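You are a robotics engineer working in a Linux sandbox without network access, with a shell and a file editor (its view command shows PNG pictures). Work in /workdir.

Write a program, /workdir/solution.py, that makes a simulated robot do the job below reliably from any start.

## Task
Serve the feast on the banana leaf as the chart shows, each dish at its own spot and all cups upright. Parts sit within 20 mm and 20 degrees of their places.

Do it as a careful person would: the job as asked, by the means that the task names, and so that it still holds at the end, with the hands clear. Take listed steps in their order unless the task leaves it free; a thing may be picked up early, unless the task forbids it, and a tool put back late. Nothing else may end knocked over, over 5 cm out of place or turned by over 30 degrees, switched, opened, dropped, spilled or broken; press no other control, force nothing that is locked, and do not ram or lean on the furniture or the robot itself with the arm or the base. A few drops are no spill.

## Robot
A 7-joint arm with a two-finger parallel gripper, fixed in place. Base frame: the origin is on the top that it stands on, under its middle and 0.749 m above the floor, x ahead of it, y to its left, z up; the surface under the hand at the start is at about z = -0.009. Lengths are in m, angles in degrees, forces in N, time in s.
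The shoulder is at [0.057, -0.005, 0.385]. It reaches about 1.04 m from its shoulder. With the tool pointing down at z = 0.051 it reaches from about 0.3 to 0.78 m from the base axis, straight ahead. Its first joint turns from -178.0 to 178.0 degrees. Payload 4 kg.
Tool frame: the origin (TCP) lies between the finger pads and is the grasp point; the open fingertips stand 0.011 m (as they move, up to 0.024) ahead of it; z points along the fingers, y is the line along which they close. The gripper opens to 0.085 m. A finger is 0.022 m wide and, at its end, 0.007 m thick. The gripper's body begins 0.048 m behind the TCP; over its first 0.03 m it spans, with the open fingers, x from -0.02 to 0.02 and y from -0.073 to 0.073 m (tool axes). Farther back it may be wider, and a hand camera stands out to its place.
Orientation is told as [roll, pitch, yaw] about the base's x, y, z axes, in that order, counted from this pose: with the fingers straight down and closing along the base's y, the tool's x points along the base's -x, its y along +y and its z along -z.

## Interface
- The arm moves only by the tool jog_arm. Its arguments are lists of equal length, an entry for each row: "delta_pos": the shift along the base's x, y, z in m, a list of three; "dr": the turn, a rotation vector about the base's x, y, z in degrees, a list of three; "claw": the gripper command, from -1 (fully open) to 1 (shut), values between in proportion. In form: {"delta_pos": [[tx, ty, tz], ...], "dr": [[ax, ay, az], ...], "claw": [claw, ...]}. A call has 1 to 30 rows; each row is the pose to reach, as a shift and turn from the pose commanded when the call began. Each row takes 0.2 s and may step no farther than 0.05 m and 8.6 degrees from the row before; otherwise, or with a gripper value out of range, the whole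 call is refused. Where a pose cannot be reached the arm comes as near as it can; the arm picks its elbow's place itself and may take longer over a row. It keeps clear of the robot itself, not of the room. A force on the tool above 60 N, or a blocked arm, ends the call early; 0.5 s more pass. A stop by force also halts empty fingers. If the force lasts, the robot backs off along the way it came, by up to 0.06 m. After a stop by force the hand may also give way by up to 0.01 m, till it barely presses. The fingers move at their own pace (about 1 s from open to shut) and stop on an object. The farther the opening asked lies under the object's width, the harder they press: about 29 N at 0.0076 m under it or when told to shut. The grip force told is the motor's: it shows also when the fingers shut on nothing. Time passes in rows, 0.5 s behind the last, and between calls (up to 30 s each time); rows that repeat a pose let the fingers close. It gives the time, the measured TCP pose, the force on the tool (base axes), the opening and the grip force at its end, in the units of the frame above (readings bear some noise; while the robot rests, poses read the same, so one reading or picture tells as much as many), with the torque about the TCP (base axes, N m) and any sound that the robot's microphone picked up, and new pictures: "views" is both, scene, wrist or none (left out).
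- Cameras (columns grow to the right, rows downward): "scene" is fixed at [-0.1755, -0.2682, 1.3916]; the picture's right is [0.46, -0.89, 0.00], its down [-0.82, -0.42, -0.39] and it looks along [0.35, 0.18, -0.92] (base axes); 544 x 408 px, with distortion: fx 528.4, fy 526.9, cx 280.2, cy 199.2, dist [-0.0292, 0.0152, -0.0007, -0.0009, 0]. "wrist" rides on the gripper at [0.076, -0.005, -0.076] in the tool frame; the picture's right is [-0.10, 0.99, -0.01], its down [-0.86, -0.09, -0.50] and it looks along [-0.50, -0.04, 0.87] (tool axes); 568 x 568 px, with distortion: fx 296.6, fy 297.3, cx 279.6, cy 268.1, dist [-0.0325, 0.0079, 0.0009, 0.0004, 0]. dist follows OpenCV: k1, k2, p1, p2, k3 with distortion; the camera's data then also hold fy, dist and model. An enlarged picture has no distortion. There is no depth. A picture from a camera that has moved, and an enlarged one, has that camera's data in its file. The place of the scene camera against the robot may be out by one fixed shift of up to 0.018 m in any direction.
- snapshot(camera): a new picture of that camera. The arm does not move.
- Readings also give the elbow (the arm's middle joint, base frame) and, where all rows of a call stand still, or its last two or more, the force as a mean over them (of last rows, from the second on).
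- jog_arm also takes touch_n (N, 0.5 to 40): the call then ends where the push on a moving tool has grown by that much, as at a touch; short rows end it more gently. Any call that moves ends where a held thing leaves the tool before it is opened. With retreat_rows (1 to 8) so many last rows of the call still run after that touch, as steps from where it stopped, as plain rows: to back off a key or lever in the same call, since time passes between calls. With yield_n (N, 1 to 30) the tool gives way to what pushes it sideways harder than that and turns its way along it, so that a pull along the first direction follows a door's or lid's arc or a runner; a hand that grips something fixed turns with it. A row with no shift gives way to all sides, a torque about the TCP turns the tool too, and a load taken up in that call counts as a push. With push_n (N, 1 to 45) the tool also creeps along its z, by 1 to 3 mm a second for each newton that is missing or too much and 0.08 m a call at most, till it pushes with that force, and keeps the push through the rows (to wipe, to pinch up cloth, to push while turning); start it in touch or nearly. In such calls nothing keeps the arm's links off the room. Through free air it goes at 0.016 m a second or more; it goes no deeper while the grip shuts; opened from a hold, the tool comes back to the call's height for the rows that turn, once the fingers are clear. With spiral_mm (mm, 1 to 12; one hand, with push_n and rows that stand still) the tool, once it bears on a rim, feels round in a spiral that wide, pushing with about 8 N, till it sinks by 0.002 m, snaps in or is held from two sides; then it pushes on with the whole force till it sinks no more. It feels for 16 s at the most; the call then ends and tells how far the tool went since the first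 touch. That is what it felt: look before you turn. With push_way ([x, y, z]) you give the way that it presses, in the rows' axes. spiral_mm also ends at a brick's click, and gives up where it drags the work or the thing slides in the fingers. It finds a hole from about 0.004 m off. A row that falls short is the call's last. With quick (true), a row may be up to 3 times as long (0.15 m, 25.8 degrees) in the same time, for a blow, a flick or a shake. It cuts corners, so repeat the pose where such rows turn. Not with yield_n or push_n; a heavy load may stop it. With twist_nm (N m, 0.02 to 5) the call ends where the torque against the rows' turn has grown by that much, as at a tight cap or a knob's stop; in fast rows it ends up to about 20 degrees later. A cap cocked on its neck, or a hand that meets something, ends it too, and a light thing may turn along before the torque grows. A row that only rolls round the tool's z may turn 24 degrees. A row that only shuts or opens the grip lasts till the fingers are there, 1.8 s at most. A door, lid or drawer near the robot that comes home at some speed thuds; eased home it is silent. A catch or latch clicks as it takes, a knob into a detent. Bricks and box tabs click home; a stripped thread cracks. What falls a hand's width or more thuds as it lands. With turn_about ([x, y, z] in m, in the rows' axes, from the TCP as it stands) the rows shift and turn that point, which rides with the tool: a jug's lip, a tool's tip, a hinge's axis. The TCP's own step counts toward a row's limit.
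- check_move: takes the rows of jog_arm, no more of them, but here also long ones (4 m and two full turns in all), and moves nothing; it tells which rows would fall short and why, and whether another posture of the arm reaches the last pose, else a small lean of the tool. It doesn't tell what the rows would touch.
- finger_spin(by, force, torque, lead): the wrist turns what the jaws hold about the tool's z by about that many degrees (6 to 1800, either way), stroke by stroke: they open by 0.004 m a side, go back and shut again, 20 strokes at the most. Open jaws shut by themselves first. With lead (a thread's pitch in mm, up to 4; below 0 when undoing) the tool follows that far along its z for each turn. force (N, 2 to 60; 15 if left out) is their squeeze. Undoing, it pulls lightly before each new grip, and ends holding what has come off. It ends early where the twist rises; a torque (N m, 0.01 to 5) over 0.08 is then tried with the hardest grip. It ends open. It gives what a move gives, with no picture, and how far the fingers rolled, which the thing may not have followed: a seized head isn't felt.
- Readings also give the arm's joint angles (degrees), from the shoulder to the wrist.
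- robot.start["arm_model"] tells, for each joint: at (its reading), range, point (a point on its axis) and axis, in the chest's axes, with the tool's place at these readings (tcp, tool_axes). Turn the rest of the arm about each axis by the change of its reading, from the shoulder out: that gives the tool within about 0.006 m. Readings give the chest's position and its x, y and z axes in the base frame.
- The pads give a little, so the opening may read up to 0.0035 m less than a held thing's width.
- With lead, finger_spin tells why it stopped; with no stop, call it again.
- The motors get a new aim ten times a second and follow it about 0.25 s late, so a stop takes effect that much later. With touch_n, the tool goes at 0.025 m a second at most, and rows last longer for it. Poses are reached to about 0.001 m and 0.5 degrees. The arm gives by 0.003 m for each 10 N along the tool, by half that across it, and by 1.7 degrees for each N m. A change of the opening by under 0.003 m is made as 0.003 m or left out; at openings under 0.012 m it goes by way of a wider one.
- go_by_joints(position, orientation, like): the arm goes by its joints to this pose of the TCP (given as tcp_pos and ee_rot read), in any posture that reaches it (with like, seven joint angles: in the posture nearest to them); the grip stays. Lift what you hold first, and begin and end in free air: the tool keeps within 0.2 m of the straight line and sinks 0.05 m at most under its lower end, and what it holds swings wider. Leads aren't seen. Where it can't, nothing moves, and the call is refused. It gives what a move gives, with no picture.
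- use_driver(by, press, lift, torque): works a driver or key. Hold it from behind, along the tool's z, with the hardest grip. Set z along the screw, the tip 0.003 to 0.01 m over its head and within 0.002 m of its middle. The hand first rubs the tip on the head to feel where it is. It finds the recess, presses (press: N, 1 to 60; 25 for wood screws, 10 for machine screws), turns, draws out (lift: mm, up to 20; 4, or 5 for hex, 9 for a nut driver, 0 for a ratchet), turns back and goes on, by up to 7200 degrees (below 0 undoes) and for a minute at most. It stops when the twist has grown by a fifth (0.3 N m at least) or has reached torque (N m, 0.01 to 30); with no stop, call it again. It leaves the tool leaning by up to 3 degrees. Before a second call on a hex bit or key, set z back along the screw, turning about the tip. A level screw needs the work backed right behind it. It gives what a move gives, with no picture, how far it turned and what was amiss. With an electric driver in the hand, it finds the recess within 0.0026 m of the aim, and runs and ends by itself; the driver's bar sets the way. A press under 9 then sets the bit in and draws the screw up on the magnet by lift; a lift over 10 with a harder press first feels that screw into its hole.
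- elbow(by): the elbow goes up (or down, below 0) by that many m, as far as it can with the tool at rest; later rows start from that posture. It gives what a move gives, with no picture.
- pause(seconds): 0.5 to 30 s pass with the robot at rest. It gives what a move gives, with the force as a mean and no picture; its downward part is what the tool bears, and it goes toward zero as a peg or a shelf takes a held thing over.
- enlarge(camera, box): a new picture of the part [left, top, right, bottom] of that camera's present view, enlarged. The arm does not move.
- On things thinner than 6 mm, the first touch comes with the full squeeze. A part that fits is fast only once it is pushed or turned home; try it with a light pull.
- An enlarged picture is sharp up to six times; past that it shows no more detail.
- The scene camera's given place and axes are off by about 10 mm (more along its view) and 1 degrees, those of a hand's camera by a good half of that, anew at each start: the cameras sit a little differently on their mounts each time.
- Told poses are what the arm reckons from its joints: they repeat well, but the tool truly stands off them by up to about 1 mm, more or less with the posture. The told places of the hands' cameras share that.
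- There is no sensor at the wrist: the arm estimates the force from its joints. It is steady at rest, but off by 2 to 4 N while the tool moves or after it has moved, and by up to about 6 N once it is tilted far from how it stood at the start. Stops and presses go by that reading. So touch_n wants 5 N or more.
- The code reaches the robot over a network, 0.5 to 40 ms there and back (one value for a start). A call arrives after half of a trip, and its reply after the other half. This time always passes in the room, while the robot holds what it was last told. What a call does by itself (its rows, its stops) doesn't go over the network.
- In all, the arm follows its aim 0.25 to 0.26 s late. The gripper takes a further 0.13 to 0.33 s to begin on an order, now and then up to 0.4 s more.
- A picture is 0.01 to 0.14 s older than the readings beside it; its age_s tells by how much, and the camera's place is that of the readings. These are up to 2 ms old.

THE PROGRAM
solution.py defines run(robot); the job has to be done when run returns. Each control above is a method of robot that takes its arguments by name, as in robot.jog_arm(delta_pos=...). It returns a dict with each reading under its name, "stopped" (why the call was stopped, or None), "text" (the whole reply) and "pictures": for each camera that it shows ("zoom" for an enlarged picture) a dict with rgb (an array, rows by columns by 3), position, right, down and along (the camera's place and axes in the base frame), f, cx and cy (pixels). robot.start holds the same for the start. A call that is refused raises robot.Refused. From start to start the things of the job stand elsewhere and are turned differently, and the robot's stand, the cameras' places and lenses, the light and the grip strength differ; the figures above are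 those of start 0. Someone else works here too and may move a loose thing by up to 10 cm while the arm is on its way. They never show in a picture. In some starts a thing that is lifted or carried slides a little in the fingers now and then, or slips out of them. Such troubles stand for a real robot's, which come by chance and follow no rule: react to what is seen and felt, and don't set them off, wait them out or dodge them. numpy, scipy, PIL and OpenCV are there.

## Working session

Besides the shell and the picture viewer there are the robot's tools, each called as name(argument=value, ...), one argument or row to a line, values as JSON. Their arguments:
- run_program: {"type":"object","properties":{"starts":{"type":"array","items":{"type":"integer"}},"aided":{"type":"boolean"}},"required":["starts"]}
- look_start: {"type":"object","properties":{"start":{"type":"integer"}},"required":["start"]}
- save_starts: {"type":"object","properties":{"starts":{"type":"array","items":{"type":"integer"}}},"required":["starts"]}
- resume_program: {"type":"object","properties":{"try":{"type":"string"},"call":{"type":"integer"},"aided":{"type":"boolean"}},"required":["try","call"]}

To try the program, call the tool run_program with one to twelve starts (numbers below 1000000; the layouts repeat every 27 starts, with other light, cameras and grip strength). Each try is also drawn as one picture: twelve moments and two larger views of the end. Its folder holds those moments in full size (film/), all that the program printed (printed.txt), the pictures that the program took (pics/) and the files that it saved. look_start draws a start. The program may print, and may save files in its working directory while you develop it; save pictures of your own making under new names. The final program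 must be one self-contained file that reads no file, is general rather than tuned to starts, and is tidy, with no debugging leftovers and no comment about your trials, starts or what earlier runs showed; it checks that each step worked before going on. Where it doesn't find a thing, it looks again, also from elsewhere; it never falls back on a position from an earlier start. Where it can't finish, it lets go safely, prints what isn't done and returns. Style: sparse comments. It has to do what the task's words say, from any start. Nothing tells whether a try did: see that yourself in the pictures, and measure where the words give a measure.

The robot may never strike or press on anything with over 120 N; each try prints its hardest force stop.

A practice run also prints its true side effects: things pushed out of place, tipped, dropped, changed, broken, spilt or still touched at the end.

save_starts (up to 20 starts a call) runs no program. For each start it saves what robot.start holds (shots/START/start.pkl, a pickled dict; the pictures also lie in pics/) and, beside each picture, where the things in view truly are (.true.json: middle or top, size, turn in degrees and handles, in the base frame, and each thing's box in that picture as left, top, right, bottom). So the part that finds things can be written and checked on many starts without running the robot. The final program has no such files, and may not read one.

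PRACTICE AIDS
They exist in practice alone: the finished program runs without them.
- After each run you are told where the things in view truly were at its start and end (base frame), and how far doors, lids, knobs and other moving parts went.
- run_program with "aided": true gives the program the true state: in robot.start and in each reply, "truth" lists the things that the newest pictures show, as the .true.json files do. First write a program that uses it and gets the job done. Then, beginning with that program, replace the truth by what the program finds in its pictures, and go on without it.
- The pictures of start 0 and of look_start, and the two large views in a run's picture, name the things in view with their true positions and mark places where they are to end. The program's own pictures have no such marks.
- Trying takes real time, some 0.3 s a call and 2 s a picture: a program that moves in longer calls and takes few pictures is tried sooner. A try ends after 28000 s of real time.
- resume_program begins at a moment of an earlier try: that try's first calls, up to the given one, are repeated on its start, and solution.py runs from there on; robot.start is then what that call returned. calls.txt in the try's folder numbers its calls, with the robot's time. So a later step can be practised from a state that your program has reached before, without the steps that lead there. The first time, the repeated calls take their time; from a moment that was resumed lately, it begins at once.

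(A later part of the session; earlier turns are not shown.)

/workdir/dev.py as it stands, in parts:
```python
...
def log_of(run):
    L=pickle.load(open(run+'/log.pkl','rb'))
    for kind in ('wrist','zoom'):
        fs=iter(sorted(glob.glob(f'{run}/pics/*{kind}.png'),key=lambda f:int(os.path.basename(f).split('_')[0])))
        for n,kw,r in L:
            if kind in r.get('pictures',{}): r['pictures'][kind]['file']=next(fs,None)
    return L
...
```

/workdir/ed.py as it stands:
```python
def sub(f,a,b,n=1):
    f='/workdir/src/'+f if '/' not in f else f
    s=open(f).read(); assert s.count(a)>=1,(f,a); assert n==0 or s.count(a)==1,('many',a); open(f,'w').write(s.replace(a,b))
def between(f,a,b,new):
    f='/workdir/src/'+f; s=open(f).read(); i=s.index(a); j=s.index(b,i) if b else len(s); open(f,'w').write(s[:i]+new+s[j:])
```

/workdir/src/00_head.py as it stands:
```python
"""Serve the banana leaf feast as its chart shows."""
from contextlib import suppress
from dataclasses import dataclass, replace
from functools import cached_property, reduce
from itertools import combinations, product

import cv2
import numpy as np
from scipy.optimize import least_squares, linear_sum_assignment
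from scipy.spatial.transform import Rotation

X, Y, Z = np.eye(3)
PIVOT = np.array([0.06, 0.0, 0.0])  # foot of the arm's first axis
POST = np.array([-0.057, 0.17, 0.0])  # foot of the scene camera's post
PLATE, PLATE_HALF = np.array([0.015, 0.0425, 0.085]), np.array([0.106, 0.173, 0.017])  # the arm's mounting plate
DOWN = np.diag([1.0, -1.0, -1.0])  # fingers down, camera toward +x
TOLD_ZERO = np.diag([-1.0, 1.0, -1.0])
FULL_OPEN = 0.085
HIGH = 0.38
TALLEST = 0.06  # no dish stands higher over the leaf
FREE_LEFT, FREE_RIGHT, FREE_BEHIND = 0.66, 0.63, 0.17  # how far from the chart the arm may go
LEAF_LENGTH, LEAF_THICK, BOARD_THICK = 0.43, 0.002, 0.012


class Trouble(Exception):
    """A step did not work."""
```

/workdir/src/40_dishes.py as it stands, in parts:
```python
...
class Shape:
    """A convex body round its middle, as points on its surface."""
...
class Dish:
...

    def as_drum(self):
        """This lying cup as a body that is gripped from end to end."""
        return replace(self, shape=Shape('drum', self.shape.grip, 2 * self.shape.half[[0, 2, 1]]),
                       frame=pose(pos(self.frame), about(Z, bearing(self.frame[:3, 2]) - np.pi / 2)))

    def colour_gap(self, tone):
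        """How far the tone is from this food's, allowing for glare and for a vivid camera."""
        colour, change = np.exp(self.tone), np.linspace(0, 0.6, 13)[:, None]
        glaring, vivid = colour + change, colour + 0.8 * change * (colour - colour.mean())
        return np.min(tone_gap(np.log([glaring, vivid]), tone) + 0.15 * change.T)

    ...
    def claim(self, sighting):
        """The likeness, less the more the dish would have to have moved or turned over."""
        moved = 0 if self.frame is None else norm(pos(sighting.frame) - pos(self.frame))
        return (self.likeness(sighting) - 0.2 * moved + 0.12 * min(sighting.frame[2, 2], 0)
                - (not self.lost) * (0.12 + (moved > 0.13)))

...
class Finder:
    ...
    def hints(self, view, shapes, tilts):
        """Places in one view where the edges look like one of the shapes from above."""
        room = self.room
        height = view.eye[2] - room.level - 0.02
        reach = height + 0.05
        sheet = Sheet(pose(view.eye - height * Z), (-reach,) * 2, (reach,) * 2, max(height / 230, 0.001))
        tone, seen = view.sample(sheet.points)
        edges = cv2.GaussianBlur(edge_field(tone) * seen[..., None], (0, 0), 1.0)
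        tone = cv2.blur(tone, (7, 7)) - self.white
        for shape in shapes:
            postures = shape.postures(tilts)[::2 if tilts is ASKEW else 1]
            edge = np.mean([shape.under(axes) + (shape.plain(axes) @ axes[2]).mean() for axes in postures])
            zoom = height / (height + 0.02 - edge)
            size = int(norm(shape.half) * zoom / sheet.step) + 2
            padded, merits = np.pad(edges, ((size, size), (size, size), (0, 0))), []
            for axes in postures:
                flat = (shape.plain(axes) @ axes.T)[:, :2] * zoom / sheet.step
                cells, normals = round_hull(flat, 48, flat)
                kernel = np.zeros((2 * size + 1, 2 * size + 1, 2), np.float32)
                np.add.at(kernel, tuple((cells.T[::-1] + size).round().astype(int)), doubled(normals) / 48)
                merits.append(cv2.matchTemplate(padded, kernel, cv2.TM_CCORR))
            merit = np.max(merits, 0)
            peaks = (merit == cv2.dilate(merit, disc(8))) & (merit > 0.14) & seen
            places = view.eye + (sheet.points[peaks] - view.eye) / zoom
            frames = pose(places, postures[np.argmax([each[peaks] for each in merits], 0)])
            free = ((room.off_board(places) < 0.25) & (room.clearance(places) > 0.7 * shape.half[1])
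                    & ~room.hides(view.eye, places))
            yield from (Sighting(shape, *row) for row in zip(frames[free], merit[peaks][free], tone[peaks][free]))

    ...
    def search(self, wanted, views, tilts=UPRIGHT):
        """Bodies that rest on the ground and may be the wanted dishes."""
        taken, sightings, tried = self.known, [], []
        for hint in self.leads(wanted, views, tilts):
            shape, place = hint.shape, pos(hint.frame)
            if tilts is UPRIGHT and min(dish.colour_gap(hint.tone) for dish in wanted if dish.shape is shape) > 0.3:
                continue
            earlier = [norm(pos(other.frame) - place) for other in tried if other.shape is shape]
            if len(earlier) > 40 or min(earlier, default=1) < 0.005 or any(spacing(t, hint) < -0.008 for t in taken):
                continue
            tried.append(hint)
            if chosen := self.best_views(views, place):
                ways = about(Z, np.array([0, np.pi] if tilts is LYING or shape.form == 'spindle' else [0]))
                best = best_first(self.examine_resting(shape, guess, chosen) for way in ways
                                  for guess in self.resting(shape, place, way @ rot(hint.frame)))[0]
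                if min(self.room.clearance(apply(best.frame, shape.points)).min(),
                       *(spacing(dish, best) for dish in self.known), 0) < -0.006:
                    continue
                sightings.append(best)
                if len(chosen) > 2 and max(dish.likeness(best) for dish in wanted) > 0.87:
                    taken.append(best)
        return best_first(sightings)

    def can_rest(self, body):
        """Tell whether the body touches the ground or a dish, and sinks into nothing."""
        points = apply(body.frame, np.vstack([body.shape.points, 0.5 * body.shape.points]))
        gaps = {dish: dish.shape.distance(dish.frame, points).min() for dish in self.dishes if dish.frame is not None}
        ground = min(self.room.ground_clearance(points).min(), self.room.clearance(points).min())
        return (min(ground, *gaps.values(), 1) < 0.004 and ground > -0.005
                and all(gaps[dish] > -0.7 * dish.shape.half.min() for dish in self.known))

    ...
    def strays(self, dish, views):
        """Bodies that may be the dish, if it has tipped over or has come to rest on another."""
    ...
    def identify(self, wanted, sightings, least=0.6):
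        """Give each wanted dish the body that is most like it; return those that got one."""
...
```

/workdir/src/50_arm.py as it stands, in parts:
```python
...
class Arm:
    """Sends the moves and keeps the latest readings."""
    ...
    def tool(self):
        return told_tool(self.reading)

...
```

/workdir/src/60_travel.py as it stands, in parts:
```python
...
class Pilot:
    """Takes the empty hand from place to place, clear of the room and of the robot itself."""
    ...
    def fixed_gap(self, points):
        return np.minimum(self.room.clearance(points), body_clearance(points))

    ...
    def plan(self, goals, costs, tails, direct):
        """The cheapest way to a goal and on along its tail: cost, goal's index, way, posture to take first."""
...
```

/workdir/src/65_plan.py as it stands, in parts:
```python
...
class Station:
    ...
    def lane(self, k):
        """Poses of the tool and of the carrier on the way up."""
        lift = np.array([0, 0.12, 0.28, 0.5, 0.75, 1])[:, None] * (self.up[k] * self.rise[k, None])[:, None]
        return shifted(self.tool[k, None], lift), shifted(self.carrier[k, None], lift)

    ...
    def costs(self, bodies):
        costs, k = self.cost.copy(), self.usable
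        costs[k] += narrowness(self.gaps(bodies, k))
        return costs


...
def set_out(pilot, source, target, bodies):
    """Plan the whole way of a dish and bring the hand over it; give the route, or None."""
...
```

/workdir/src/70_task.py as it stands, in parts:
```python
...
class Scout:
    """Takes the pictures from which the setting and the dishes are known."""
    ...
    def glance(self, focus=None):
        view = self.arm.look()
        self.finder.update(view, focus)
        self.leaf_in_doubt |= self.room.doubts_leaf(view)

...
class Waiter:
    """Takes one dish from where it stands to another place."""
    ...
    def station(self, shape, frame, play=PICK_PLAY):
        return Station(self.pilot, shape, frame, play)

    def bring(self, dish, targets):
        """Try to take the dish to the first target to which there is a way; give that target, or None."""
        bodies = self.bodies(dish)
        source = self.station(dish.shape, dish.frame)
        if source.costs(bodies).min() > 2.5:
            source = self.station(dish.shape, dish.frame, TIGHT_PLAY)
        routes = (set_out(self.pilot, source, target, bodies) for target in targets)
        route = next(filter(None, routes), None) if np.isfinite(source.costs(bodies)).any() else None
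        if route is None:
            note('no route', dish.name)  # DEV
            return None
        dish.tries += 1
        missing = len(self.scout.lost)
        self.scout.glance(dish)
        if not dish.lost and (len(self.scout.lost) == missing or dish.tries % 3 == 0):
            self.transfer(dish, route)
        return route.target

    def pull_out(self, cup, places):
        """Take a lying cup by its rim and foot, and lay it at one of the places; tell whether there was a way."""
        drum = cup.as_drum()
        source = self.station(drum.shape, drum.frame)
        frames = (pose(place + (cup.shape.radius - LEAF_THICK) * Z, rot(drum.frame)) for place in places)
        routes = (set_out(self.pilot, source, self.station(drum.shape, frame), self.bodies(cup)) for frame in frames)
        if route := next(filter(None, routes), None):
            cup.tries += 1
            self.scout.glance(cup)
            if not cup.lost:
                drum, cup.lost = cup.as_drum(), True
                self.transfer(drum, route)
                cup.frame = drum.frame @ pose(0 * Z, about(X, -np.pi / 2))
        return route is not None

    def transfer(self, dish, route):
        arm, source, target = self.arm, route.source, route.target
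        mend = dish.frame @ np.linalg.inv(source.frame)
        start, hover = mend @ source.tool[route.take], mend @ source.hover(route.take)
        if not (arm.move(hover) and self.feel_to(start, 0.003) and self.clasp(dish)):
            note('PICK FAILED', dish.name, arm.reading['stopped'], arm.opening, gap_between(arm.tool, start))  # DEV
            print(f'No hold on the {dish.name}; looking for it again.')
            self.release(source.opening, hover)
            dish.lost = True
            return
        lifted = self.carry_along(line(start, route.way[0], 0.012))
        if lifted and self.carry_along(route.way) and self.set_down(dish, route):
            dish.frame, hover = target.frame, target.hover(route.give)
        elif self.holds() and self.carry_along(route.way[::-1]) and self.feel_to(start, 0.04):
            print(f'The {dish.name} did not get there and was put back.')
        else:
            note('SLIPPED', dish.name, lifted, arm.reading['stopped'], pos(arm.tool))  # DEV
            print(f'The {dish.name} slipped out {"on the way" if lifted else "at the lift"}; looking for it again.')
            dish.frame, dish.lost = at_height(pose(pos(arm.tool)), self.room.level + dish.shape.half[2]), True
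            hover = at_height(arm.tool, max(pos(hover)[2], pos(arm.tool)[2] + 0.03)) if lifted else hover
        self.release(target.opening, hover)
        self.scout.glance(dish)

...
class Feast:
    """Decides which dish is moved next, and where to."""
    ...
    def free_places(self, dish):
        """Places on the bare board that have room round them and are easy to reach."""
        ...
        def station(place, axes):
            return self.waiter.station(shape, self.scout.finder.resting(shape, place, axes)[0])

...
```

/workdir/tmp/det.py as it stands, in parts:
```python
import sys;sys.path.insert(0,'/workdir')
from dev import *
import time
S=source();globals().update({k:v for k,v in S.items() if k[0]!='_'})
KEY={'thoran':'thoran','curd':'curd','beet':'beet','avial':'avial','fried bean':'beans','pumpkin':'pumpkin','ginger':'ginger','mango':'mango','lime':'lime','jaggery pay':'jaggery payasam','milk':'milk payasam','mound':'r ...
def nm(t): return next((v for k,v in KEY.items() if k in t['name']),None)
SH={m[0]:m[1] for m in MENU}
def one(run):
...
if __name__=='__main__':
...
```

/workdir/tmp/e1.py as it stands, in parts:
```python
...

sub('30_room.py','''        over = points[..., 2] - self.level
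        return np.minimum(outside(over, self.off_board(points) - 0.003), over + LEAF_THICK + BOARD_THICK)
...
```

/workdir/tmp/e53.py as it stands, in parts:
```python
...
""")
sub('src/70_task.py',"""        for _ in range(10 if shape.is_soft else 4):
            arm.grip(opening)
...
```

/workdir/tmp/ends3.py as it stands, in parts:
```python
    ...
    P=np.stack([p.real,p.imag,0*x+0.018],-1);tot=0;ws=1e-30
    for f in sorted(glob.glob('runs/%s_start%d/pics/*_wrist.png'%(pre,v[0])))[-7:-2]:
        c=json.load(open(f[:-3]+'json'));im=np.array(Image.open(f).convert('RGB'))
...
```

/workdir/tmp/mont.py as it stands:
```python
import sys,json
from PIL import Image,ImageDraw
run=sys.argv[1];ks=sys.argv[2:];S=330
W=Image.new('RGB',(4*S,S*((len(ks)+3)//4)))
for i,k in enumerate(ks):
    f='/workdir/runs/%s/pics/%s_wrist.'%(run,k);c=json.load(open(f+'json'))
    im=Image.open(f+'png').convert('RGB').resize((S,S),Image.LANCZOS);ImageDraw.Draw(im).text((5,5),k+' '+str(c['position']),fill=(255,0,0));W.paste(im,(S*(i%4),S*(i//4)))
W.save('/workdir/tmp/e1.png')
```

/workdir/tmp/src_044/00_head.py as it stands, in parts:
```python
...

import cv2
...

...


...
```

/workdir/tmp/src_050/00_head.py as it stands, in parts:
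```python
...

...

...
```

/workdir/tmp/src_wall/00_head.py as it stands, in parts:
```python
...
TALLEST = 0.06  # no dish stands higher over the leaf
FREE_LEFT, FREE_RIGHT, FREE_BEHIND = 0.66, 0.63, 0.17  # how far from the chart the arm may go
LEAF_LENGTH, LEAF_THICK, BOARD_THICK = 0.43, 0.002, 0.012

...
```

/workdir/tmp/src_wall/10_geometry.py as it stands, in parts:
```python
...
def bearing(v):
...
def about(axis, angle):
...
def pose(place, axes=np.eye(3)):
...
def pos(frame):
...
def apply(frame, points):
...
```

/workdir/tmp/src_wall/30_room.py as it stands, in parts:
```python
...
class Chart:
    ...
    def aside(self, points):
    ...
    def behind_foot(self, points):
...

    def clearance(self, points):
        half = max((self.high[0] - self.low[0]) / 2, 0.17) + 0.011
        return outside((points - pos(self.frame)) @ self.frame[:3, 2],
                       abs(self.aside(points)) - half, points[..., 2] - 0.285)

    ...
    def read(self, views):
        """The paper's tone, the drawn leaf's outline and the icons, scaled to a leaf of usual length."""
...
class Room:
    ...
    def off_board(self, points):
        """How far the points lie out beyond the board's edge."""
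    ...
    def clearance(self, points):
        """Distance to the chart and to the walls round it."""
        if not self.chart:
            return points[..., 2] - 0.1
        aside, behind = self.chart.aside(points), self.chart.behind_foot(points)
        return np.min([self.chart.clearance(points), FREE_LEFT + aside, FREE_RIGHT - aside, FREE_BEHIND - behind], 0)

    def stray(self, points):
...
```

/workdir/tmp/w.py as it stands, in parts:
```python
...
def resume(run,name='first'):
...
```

```bash
cd /workdir; grep -E "milk|resurvey|STOP" runs/058_start857/dev.txt | cut -c1-110 | head -24; cat > tmp/pu.py <<'E'
from w import *
run,room,D,F,vs=resume('058');L=log_of(run)
class R: start=L[0][2]
p=np.array([0.657,-0.372,0.019]);ch=room.chart
print('aside',ch.aside(p),'behind',ch.behind_foot(p),'right',np.degrees(bearing(ch.right)),np.degrees(bearing(room.leaf[:3,0])),room.off_board(p),room.level)
E
cd tmp; python3 pu.py
```

```text
[43 105s] chart misfit 0.2801523003182801 pumpkin (np.float64(0.2521977407424285), 'curd', 'milk payasam') 0.0
[43 193s] stray milk payasam [ 0.6485 -0.368   0.0297] [0.5  0.78 0.38] 0.39
[51 264s] stray milk payasam [0.3024 0.3696 0.0394] [0.72 0.31 0.62] 0.34
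[51 264s] stray milk payasam [0.2948 0.3852 0.039 ] [0.54 0.23 0.81] 0.33
[51 272s] resurvey survey_again ['milk payasam']
[71 393s] stray milk payasam [0.3817 0.1625 0.038 ] [-0.6  -0.77  0.24] 0.33
[71 393s] stray milk payasam [0.5174 0.1171 0.0343] [-0.83 -0.56  0.02] 0.21
[71 393s] stray milk payasam [-0.0881  0.3195  0.0296] [-0.45 -0.83  0.33] 0.19
[71 395s] resurvey look_under_plate ['milk payasam']
[82 462s] stray milk payasam [0.1991 0.2644 0.0399] [-0.54 -0.66  0.52] 0.39
[90 516s] stray milk payasam [0.1736 0.2602 0.04  ] [-0.97  0.04 -0.26] 0.32
[90 516s] stray milk payasam [0.212  0.1577 0.0394] [-0.12  0.37  0.92] 0.28
[115 624s] resurvey survey_again ['milk payasam']
[135 724s] stray milk payasam [0.3821 0.1623 0.0377] [-0.6  -0.76  0.24] 0.34
[135 724s] stray milk payasam [0.4268 0.0347 0.03  ] [ 0.74 -0.67  0.  ] 0.27
[135 724s] stray milk payasam [0.4318 0.022  0.0458] [ 0.57 -0.71  0.41] 0.25
[135 725s] resurvey look_under_plate ['milk payasam']
[146 789s] stray milk payasam [0.1984 0.2647 0.04  ] [-0.53 -0.66  0.53] 0.43
[155 854s] stray milk payasam [0.1741 0.2622 0.0392] [-0.91  0.22 -0.34] 0.32
[155 854s] stray milk payasam [0.1318 0.2939 0.0373] [ 0.02  0.08 -1.  ] 0.19
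aside 0.6170766227204131 behind -0.3298284224825121 right -41.26365965220783 -41.1571863555595 0.1740337629773137 0.010795264925965997
```

```bash
cd /workdir; sed -i 's/= 0.66, 0.63, 0.17 /= 0.66, 0.637, 0.17 /' src/00_head.py; cat > tmp/pu.py <<'E'
from w import *
run,room,D,F,vs=resume('058');L=log_of(run);V=vs(1,51)
class R: start=V[0].reply
milk=D[10];milk.lost=True
for s in F.strays(milk,V[-4:]): print(pos(s.frame),s.frame[:3,2],round(milk.claim(s),2))
F.identify([milk],F.strays(milk,V[-4:]),0.52);print(milk.lost)
pil=Pilot(Arm(R),room);sc=Scout(pil);sc.dishes,sc.finder=D,F;W=Waiter(sc);Fe=Feast(sc,W)
def travel(goals,costs,tails,opening):
    c,i,_,_=pil.plan(goals,costs,tails,True);print('plan',c);return i if np.isfinite(c) else None
pil.travel=travel
print('normal',np.sort(W.station(milk.shape,milk.frame).cost)[:3])
d=milk.as_drum();st=W.station(d.shape,d.frame)
for k in st.usable: print(np.degrees([st.spin[k],st.tilt[k]]),st.cost[k].round(2),st.up[k])
sc.glance=lambda d:None;W.transfer=lambda d,r:print('transfer',pos(r.way[[0,-1]]))
print(W.pull_out(milk,Fe.free_places(milk)))
E
cd tmp; time python3 pu.py 2>&1 | cut -c1-160 | tail -30
```

```text
[ 0.5533 -0.2108  0.031 ] [-0.7808  0.5278  0.3343] 0.42
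[ 0.6541 -0.3737  0.0271] [-0.6044 -0.4747 -0.6398] 0.38
[ 0.535  -0.2286  0.0307] [ 0.4881  0.8475 -0.2086] 0.34
True
Traceback (most recent call last):
  File "/workdir/tmp/pu.py", line 7, in <module>
    pil=Pilot(Arm(R),room);sc=Scout(pil);sc.dishes,sc.finder=D,F;W=Waiter(sc);Fe=Feast(sc,W)
              ~~~^^^
  File "/workdir/src/50_arm.py", line 84, in __init__
    self.kinematics = Kinematics(robot.start)
                      ~~~~~~~~~~^^^^^^^^^^^^^
  File "/workdir/src/50_arm.py", line 7, in __init__
    model = start['arm_model']
            ~~~~~^^^^^^^^^^^^^
KeyError: 'arm_model'
real	1m4.793s
user	1m8.492s
sys	0m1.018s
```

```bash
cd /workdir; sed -n '/def scrutinize/,/def identify/p' src/40_dishes.py; python3 tmp/mont.py 058_start857 $(ls runs/058_start857/pics | grep wrist.png | sed 's/_wrist.png//' | sed -n 20,23p)
```

```text
    def scrutinize(self, shape, place, views):
        """Bodies of this shape close to the place, at any tilt and at any height."""
        across = np.linspace(-0.0125, 0.0125, 11)
        shifts = np.array(list(product(across, across, np.arange(0, 0.058, 0.007))))
        fields = [cv2.GaussianBlur(view.edges * view.clear[..., None], (0, 0), 1.5) for view in views]
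        guesses = []
        for axes in shape.postures(ASKEW):
            frame = at_height(pose(place, axes), self.room.ground(place) + shape.under(axes))
            merit = -shifts[:, 2]
            for view, edges in zip(views, fields):
                body, normals = shape.outline(frame, view, 20)
                strength = lookup(edges, view.project((apply(frame, body) + shifts[:, None]).astype(np.float32)))
                merit = merit + dot(strength, doubled(normals)).mean(1) / len(views)
            guesses.append(Sighting(shape, shifted(frame, shifts[merit.argmax()]), merit.max()))
        spread = np.array([0.02, 0.02, 0.02, 0.3, 0.3, 0.3])
        sightings = (self.examine(shape, guess.frame, views, spread) for guess in best_first(guesses)[:16])
        return list(filter(self.can_rest, sightings))

    def strays(self, dish, views):
        """Bodies that may be the dish, if it has tipped over or has come to rest on another."""
        sightings = []
        for lead in apart(self.search([dish], views, LYING), 2) + apart(self.leads([dish], views, ASKEW), 5):
            chosen = self.best_views(views, pos(lead.frame))
            if len(chosen) > 1:
                sightings += self.scrutinize(dish.shape, pos(lead.frame), chosen)
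        return apart(sorted(sightings, key=dish.claim, reverse=True), 3)

    def identify(self, wanted, sightings, least=0.6):
```

View /workdir/tmp/e1.png

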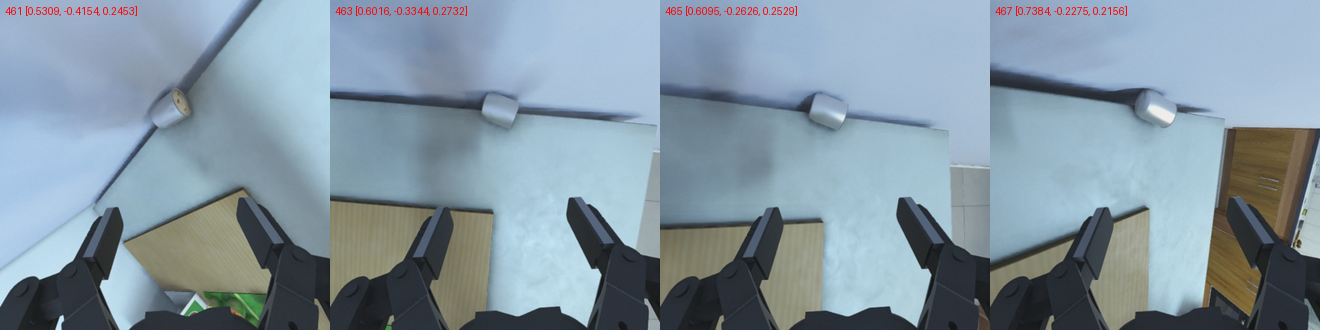

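```bash
cd /workdir; python3 - <<'E'
from ed import sub
sub('00_head.py','0.66, 0.637, 0.17','0.66, 0.635, 0.17')
sub('30_room.py','''    def clearance(self, points):
        """Distance to the chart and to the walls round it."""''','''    def clearance(self, points, slack=0.0):
        """Distance to the chart and to the walls round it, if those stand farther out by the slack."""''')
sub('30_room.py','''        return np.min([self.chart.clearance(points), FREE_LEFT + aside, FREE_RIGHT - aside, FREE_BEHIND - behind], 0)
''','''        walls = np.min([FREE_LEFT + aside, FREE_RIGHT - aside, FREE_BEHIND - behind], 0)
        return np.minimum(self.chart.clearance(points), walls + slack)
''')
sub('40_dishes.py','room.clearance(places) >','room.clearance(places, WALL_SLACK) >')
sub('40_dishes.py','self.room.clearance(apply(best.frame, shape.points)).min()','self.room.clearance(apply(best.frame, shape.points), WALL_SLACK).min()')
sub('40_dishes.py','self.room.clearance(points).min())','self.room.clearance(points, WALL_SLACK).min())')
sub('00_head.py','LEAF_LENGTH,','WALL_SLACK = 0.02\nLEAF_LENGTH,')
sub('tmp/pu.py','start=V[0].reply',"start={**V[0].reply,'arm_model':L[0][2]['arm_model'],'chest position':L[0][2]['chest position'],'chest axes':L[0][2]['chest axes']}")
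E
cd tmp; time python3 pu.py 2>&1 | cut -c1-160 | tail -30
```

```text
[ 0.6571 -0.3722  0.0197] [-0.8336 -0.5521  0.0177] 0.77
[ 0.5533 -0.2108  0.031 ] [-0.7808  0.5278  0.3343] 0.42
[ 0.535  -0.2286  0.0307] [ 0.4881  0.8475 -0.2086] 0.34
found milk payasam [ 0.6571 -0.3722  0.0197] 0.84 0.25 [-0.83 -0.55  0.02]
False
normal [inf inf inf]
False
real	1m11.668s
user	1m15.780s
sys	0m0.986s
```

```bash
cd /workdir; python3 - <<'E'
from ed import sub
s=open('tmp/pu.py').read().split('\n')
s[4]="milk.frame=pose([0.6571,-0.3722,0.0197],about(Z,np.arctan2(-0.5521,-0.8336))@about(Y,np.pi/2));milk.lost=False"
s[5]=''
s=('\n'.join(s)).replace('vs(1,51)','vs(48,51)')
s=s.replace("sc.glance=",'''for k in range(len(st.tilt)):
    if abs(st.tilt[k])<1.15:
        o=[]
        for sl in (0,1,2):
            up=st.up.copy();st.up[k]=Z+sl*(st.tool[k,:3,2]/st.tool[k,2,2]-Z);t,c=st.lane(np.array([k]));st.up=up
            o.append((pil.fixed_gap(apply(t,st.hull)).min(),room.clearance(apply(c,st.load)[:,2:]).min()))
        print(np.degrees([st.spin[k],st.tilt[k]]),(1000*np.ravel(o)).round())
sc.glance=''')
open('tmp/pu.py','w').write(s)
E
cd tmp; python3 pu.py 2>&1 | cut -c1-160 | tail -30
```

```text
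normal [inf inf inf]
[0. 0.] [-43. -10. -43. -10. -43. -10.]
[ 0. 15.] [-19. -10. -19.  -4. -19.   2.]
[  0. -15.] [ -76.  -10.  -97.  -31. -118.  -52.]
[ 0. 30.] [ -5. -10.  -5.   3.  -5.  16.]
[  0. -30.] [-113.  -10. -159.  -56. -206. -102.]
[ 0. 45.] [ -5. -10.  -5.  13.  -5.  37.]
[  0. -45.] [-142.  -10. -223.  -91. -304. -172.]
[  0. -55.] [-156.  -10. -272. -126. -388. -242.]
[  0. -65.] [-165.  -10. -340. -185. -514. -359.]
[180.   0.] [-84. -10. -84. -10. -84. -10.]
[180.  15.] [-112.  -10. -133.  -31. -154.  -52.]
[180. -15.] [-61. -10. -61.  -4. -61.   2.]
[180.  30.] [-141.  -10. -187.  -56. -233. -103.]
[180. -30.] [-33. -10. -33.   3. -33.  16.]
[180.  45.] [-165.  -10. -248.  -93. -331. -176.]
[180. -45.] [ -5. -10.  -5.  13.  -5.  35.]
[180. -55.] [ -4. -10.  -4.  22.  -4.  55.]
[180. -65.] [ -3. -10.  -3.  39.  -3.  88.]
False
```

```bash
cd /workdir; python3 - <<'E'
from ed import sub,between
between('40_dishes.py','    def as_drum(self):','    def colour_gap(self','')
between('70_task.py','    def pull_out(self','    def transfer(self','''    def pull_out(self, cup, places):
        """Take a lying cup by its rim and foot, and lay it at one of the places; tell whether there was a way."""
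        drum, bodies = Shape('drum', cup.shape.grip, 2 * cup.shape.half[[0, 2, 1]]), self.bodies(cup)
        axes = about(Z, bearing(cup.frame[:3, 2]) - np.pi / 2)
        sources = (self.station(drum, pose(pos(cup.frame) + k * drum.radius * axes[:, 0], axes)) for k in (0, 0.5, -0.5))
        source = min(sources, key=lambda each: each.costs(bodies).min())
        targets = (self.station(drum, pose(place + (drum.radius - LEAF_THICK) * Z, axes)) for place in places)
        if route := self.find_route(source, targets, bodies):
            seat = np.linalg.inv(cup.frame) @ source.frame
            self.scout.glance(cup)
            if not cup.lost:
                held, cup.lost = replace(cup, shape=drum, frame=cup.frame @ seat), True
                self.transfer(held, route)
                cup.frame = held.frame @ np.linalg.inv(seat)
        return route is not None

''')
sub('70_task.py','''        routes = (set_out(self.pilot, source, target, bodies) for target in targets)
        route = next(filter(None, routes), None) if np.isfinite(source.costs(bodies)).any() else None
''','''        route = self.find_route(source, targets, bodies)
''')
sub('70_task.py','''    def bring(self, dish, targets):''','''    def find_route(self, source, targets, bodies):
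        routes = (set_out(self.pilot, source, target, bodies) for target in targets)
        return next(filter(None, routes), None) if np.isfinite(source.costs(bodies)).any() else None

    def bring(self, dish, targets):''')
sub('70_task.py','''        sources = (self.station(drum, pose(pos(cup.frame) + k * drum.radius * axes[:, 0], axes)) for k in (0, 0.5, -0.5))
        source = min(sources, key=lambda each: each.costs(bodies).min())
''','''        frames = pose(pos(cup.frame) + np.outer((0, 0.5, -0.5), drum.radius * axes[:, 0]), axes)
        source = min((self.station(drum, frame) for frame in frames), key=lambda each: each.costs(bodies).min())
''')
s=open('tmp/pu.py').read();i=s.index('d=milk.as_drum');j=s.index('sc.glance=');open('tmp/pu.py','w').write(s[:i]+s[j:])
E
cd tmp; python3 pu.py 2>&1 | cut -c1-160 | tail -30; cd ..; ./build.sh
```

```text
normal [inf inf inf]
plan 5.344804769003065
route 4.26 best 3.72 tilt 30 z 0.062 gaps [1.] [0.0382]
transfer [[ 0.6376 -0.3428  0.0619]
 [ 0.5106 -0.1426  0.0619]]
True
2193 solution.py
```

```bash
cd /workdir && ls runs | tail -5 && wc -l src/* && cat build.sh
```

```text
054_start857
055_start857
056_start857
057_start857
058_start857
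    29 src/00_head.py
   183 src/10_geometry.py
   177 src/20_camera.py
   284 src/30_room.py
   508 src/40_dishes.py
   160 src/50_arm.py
   116 src/60_travel.py
   244 src/65_plan.py
   448 src/70_task.py
    44 src/99_dev.py
  2193 total
#!/bin/bash
# build.sh [final]
cd /workdir
if [ "$1" = final ]; then cat src/[0-8]*.py | grep -v '# DEV' > solution.py; else cat src/[0-8]*.py $EXTRA src/99_dev.py > solution.py; fi
python3 -m py_compile solution.py && wc -l solution.py
```

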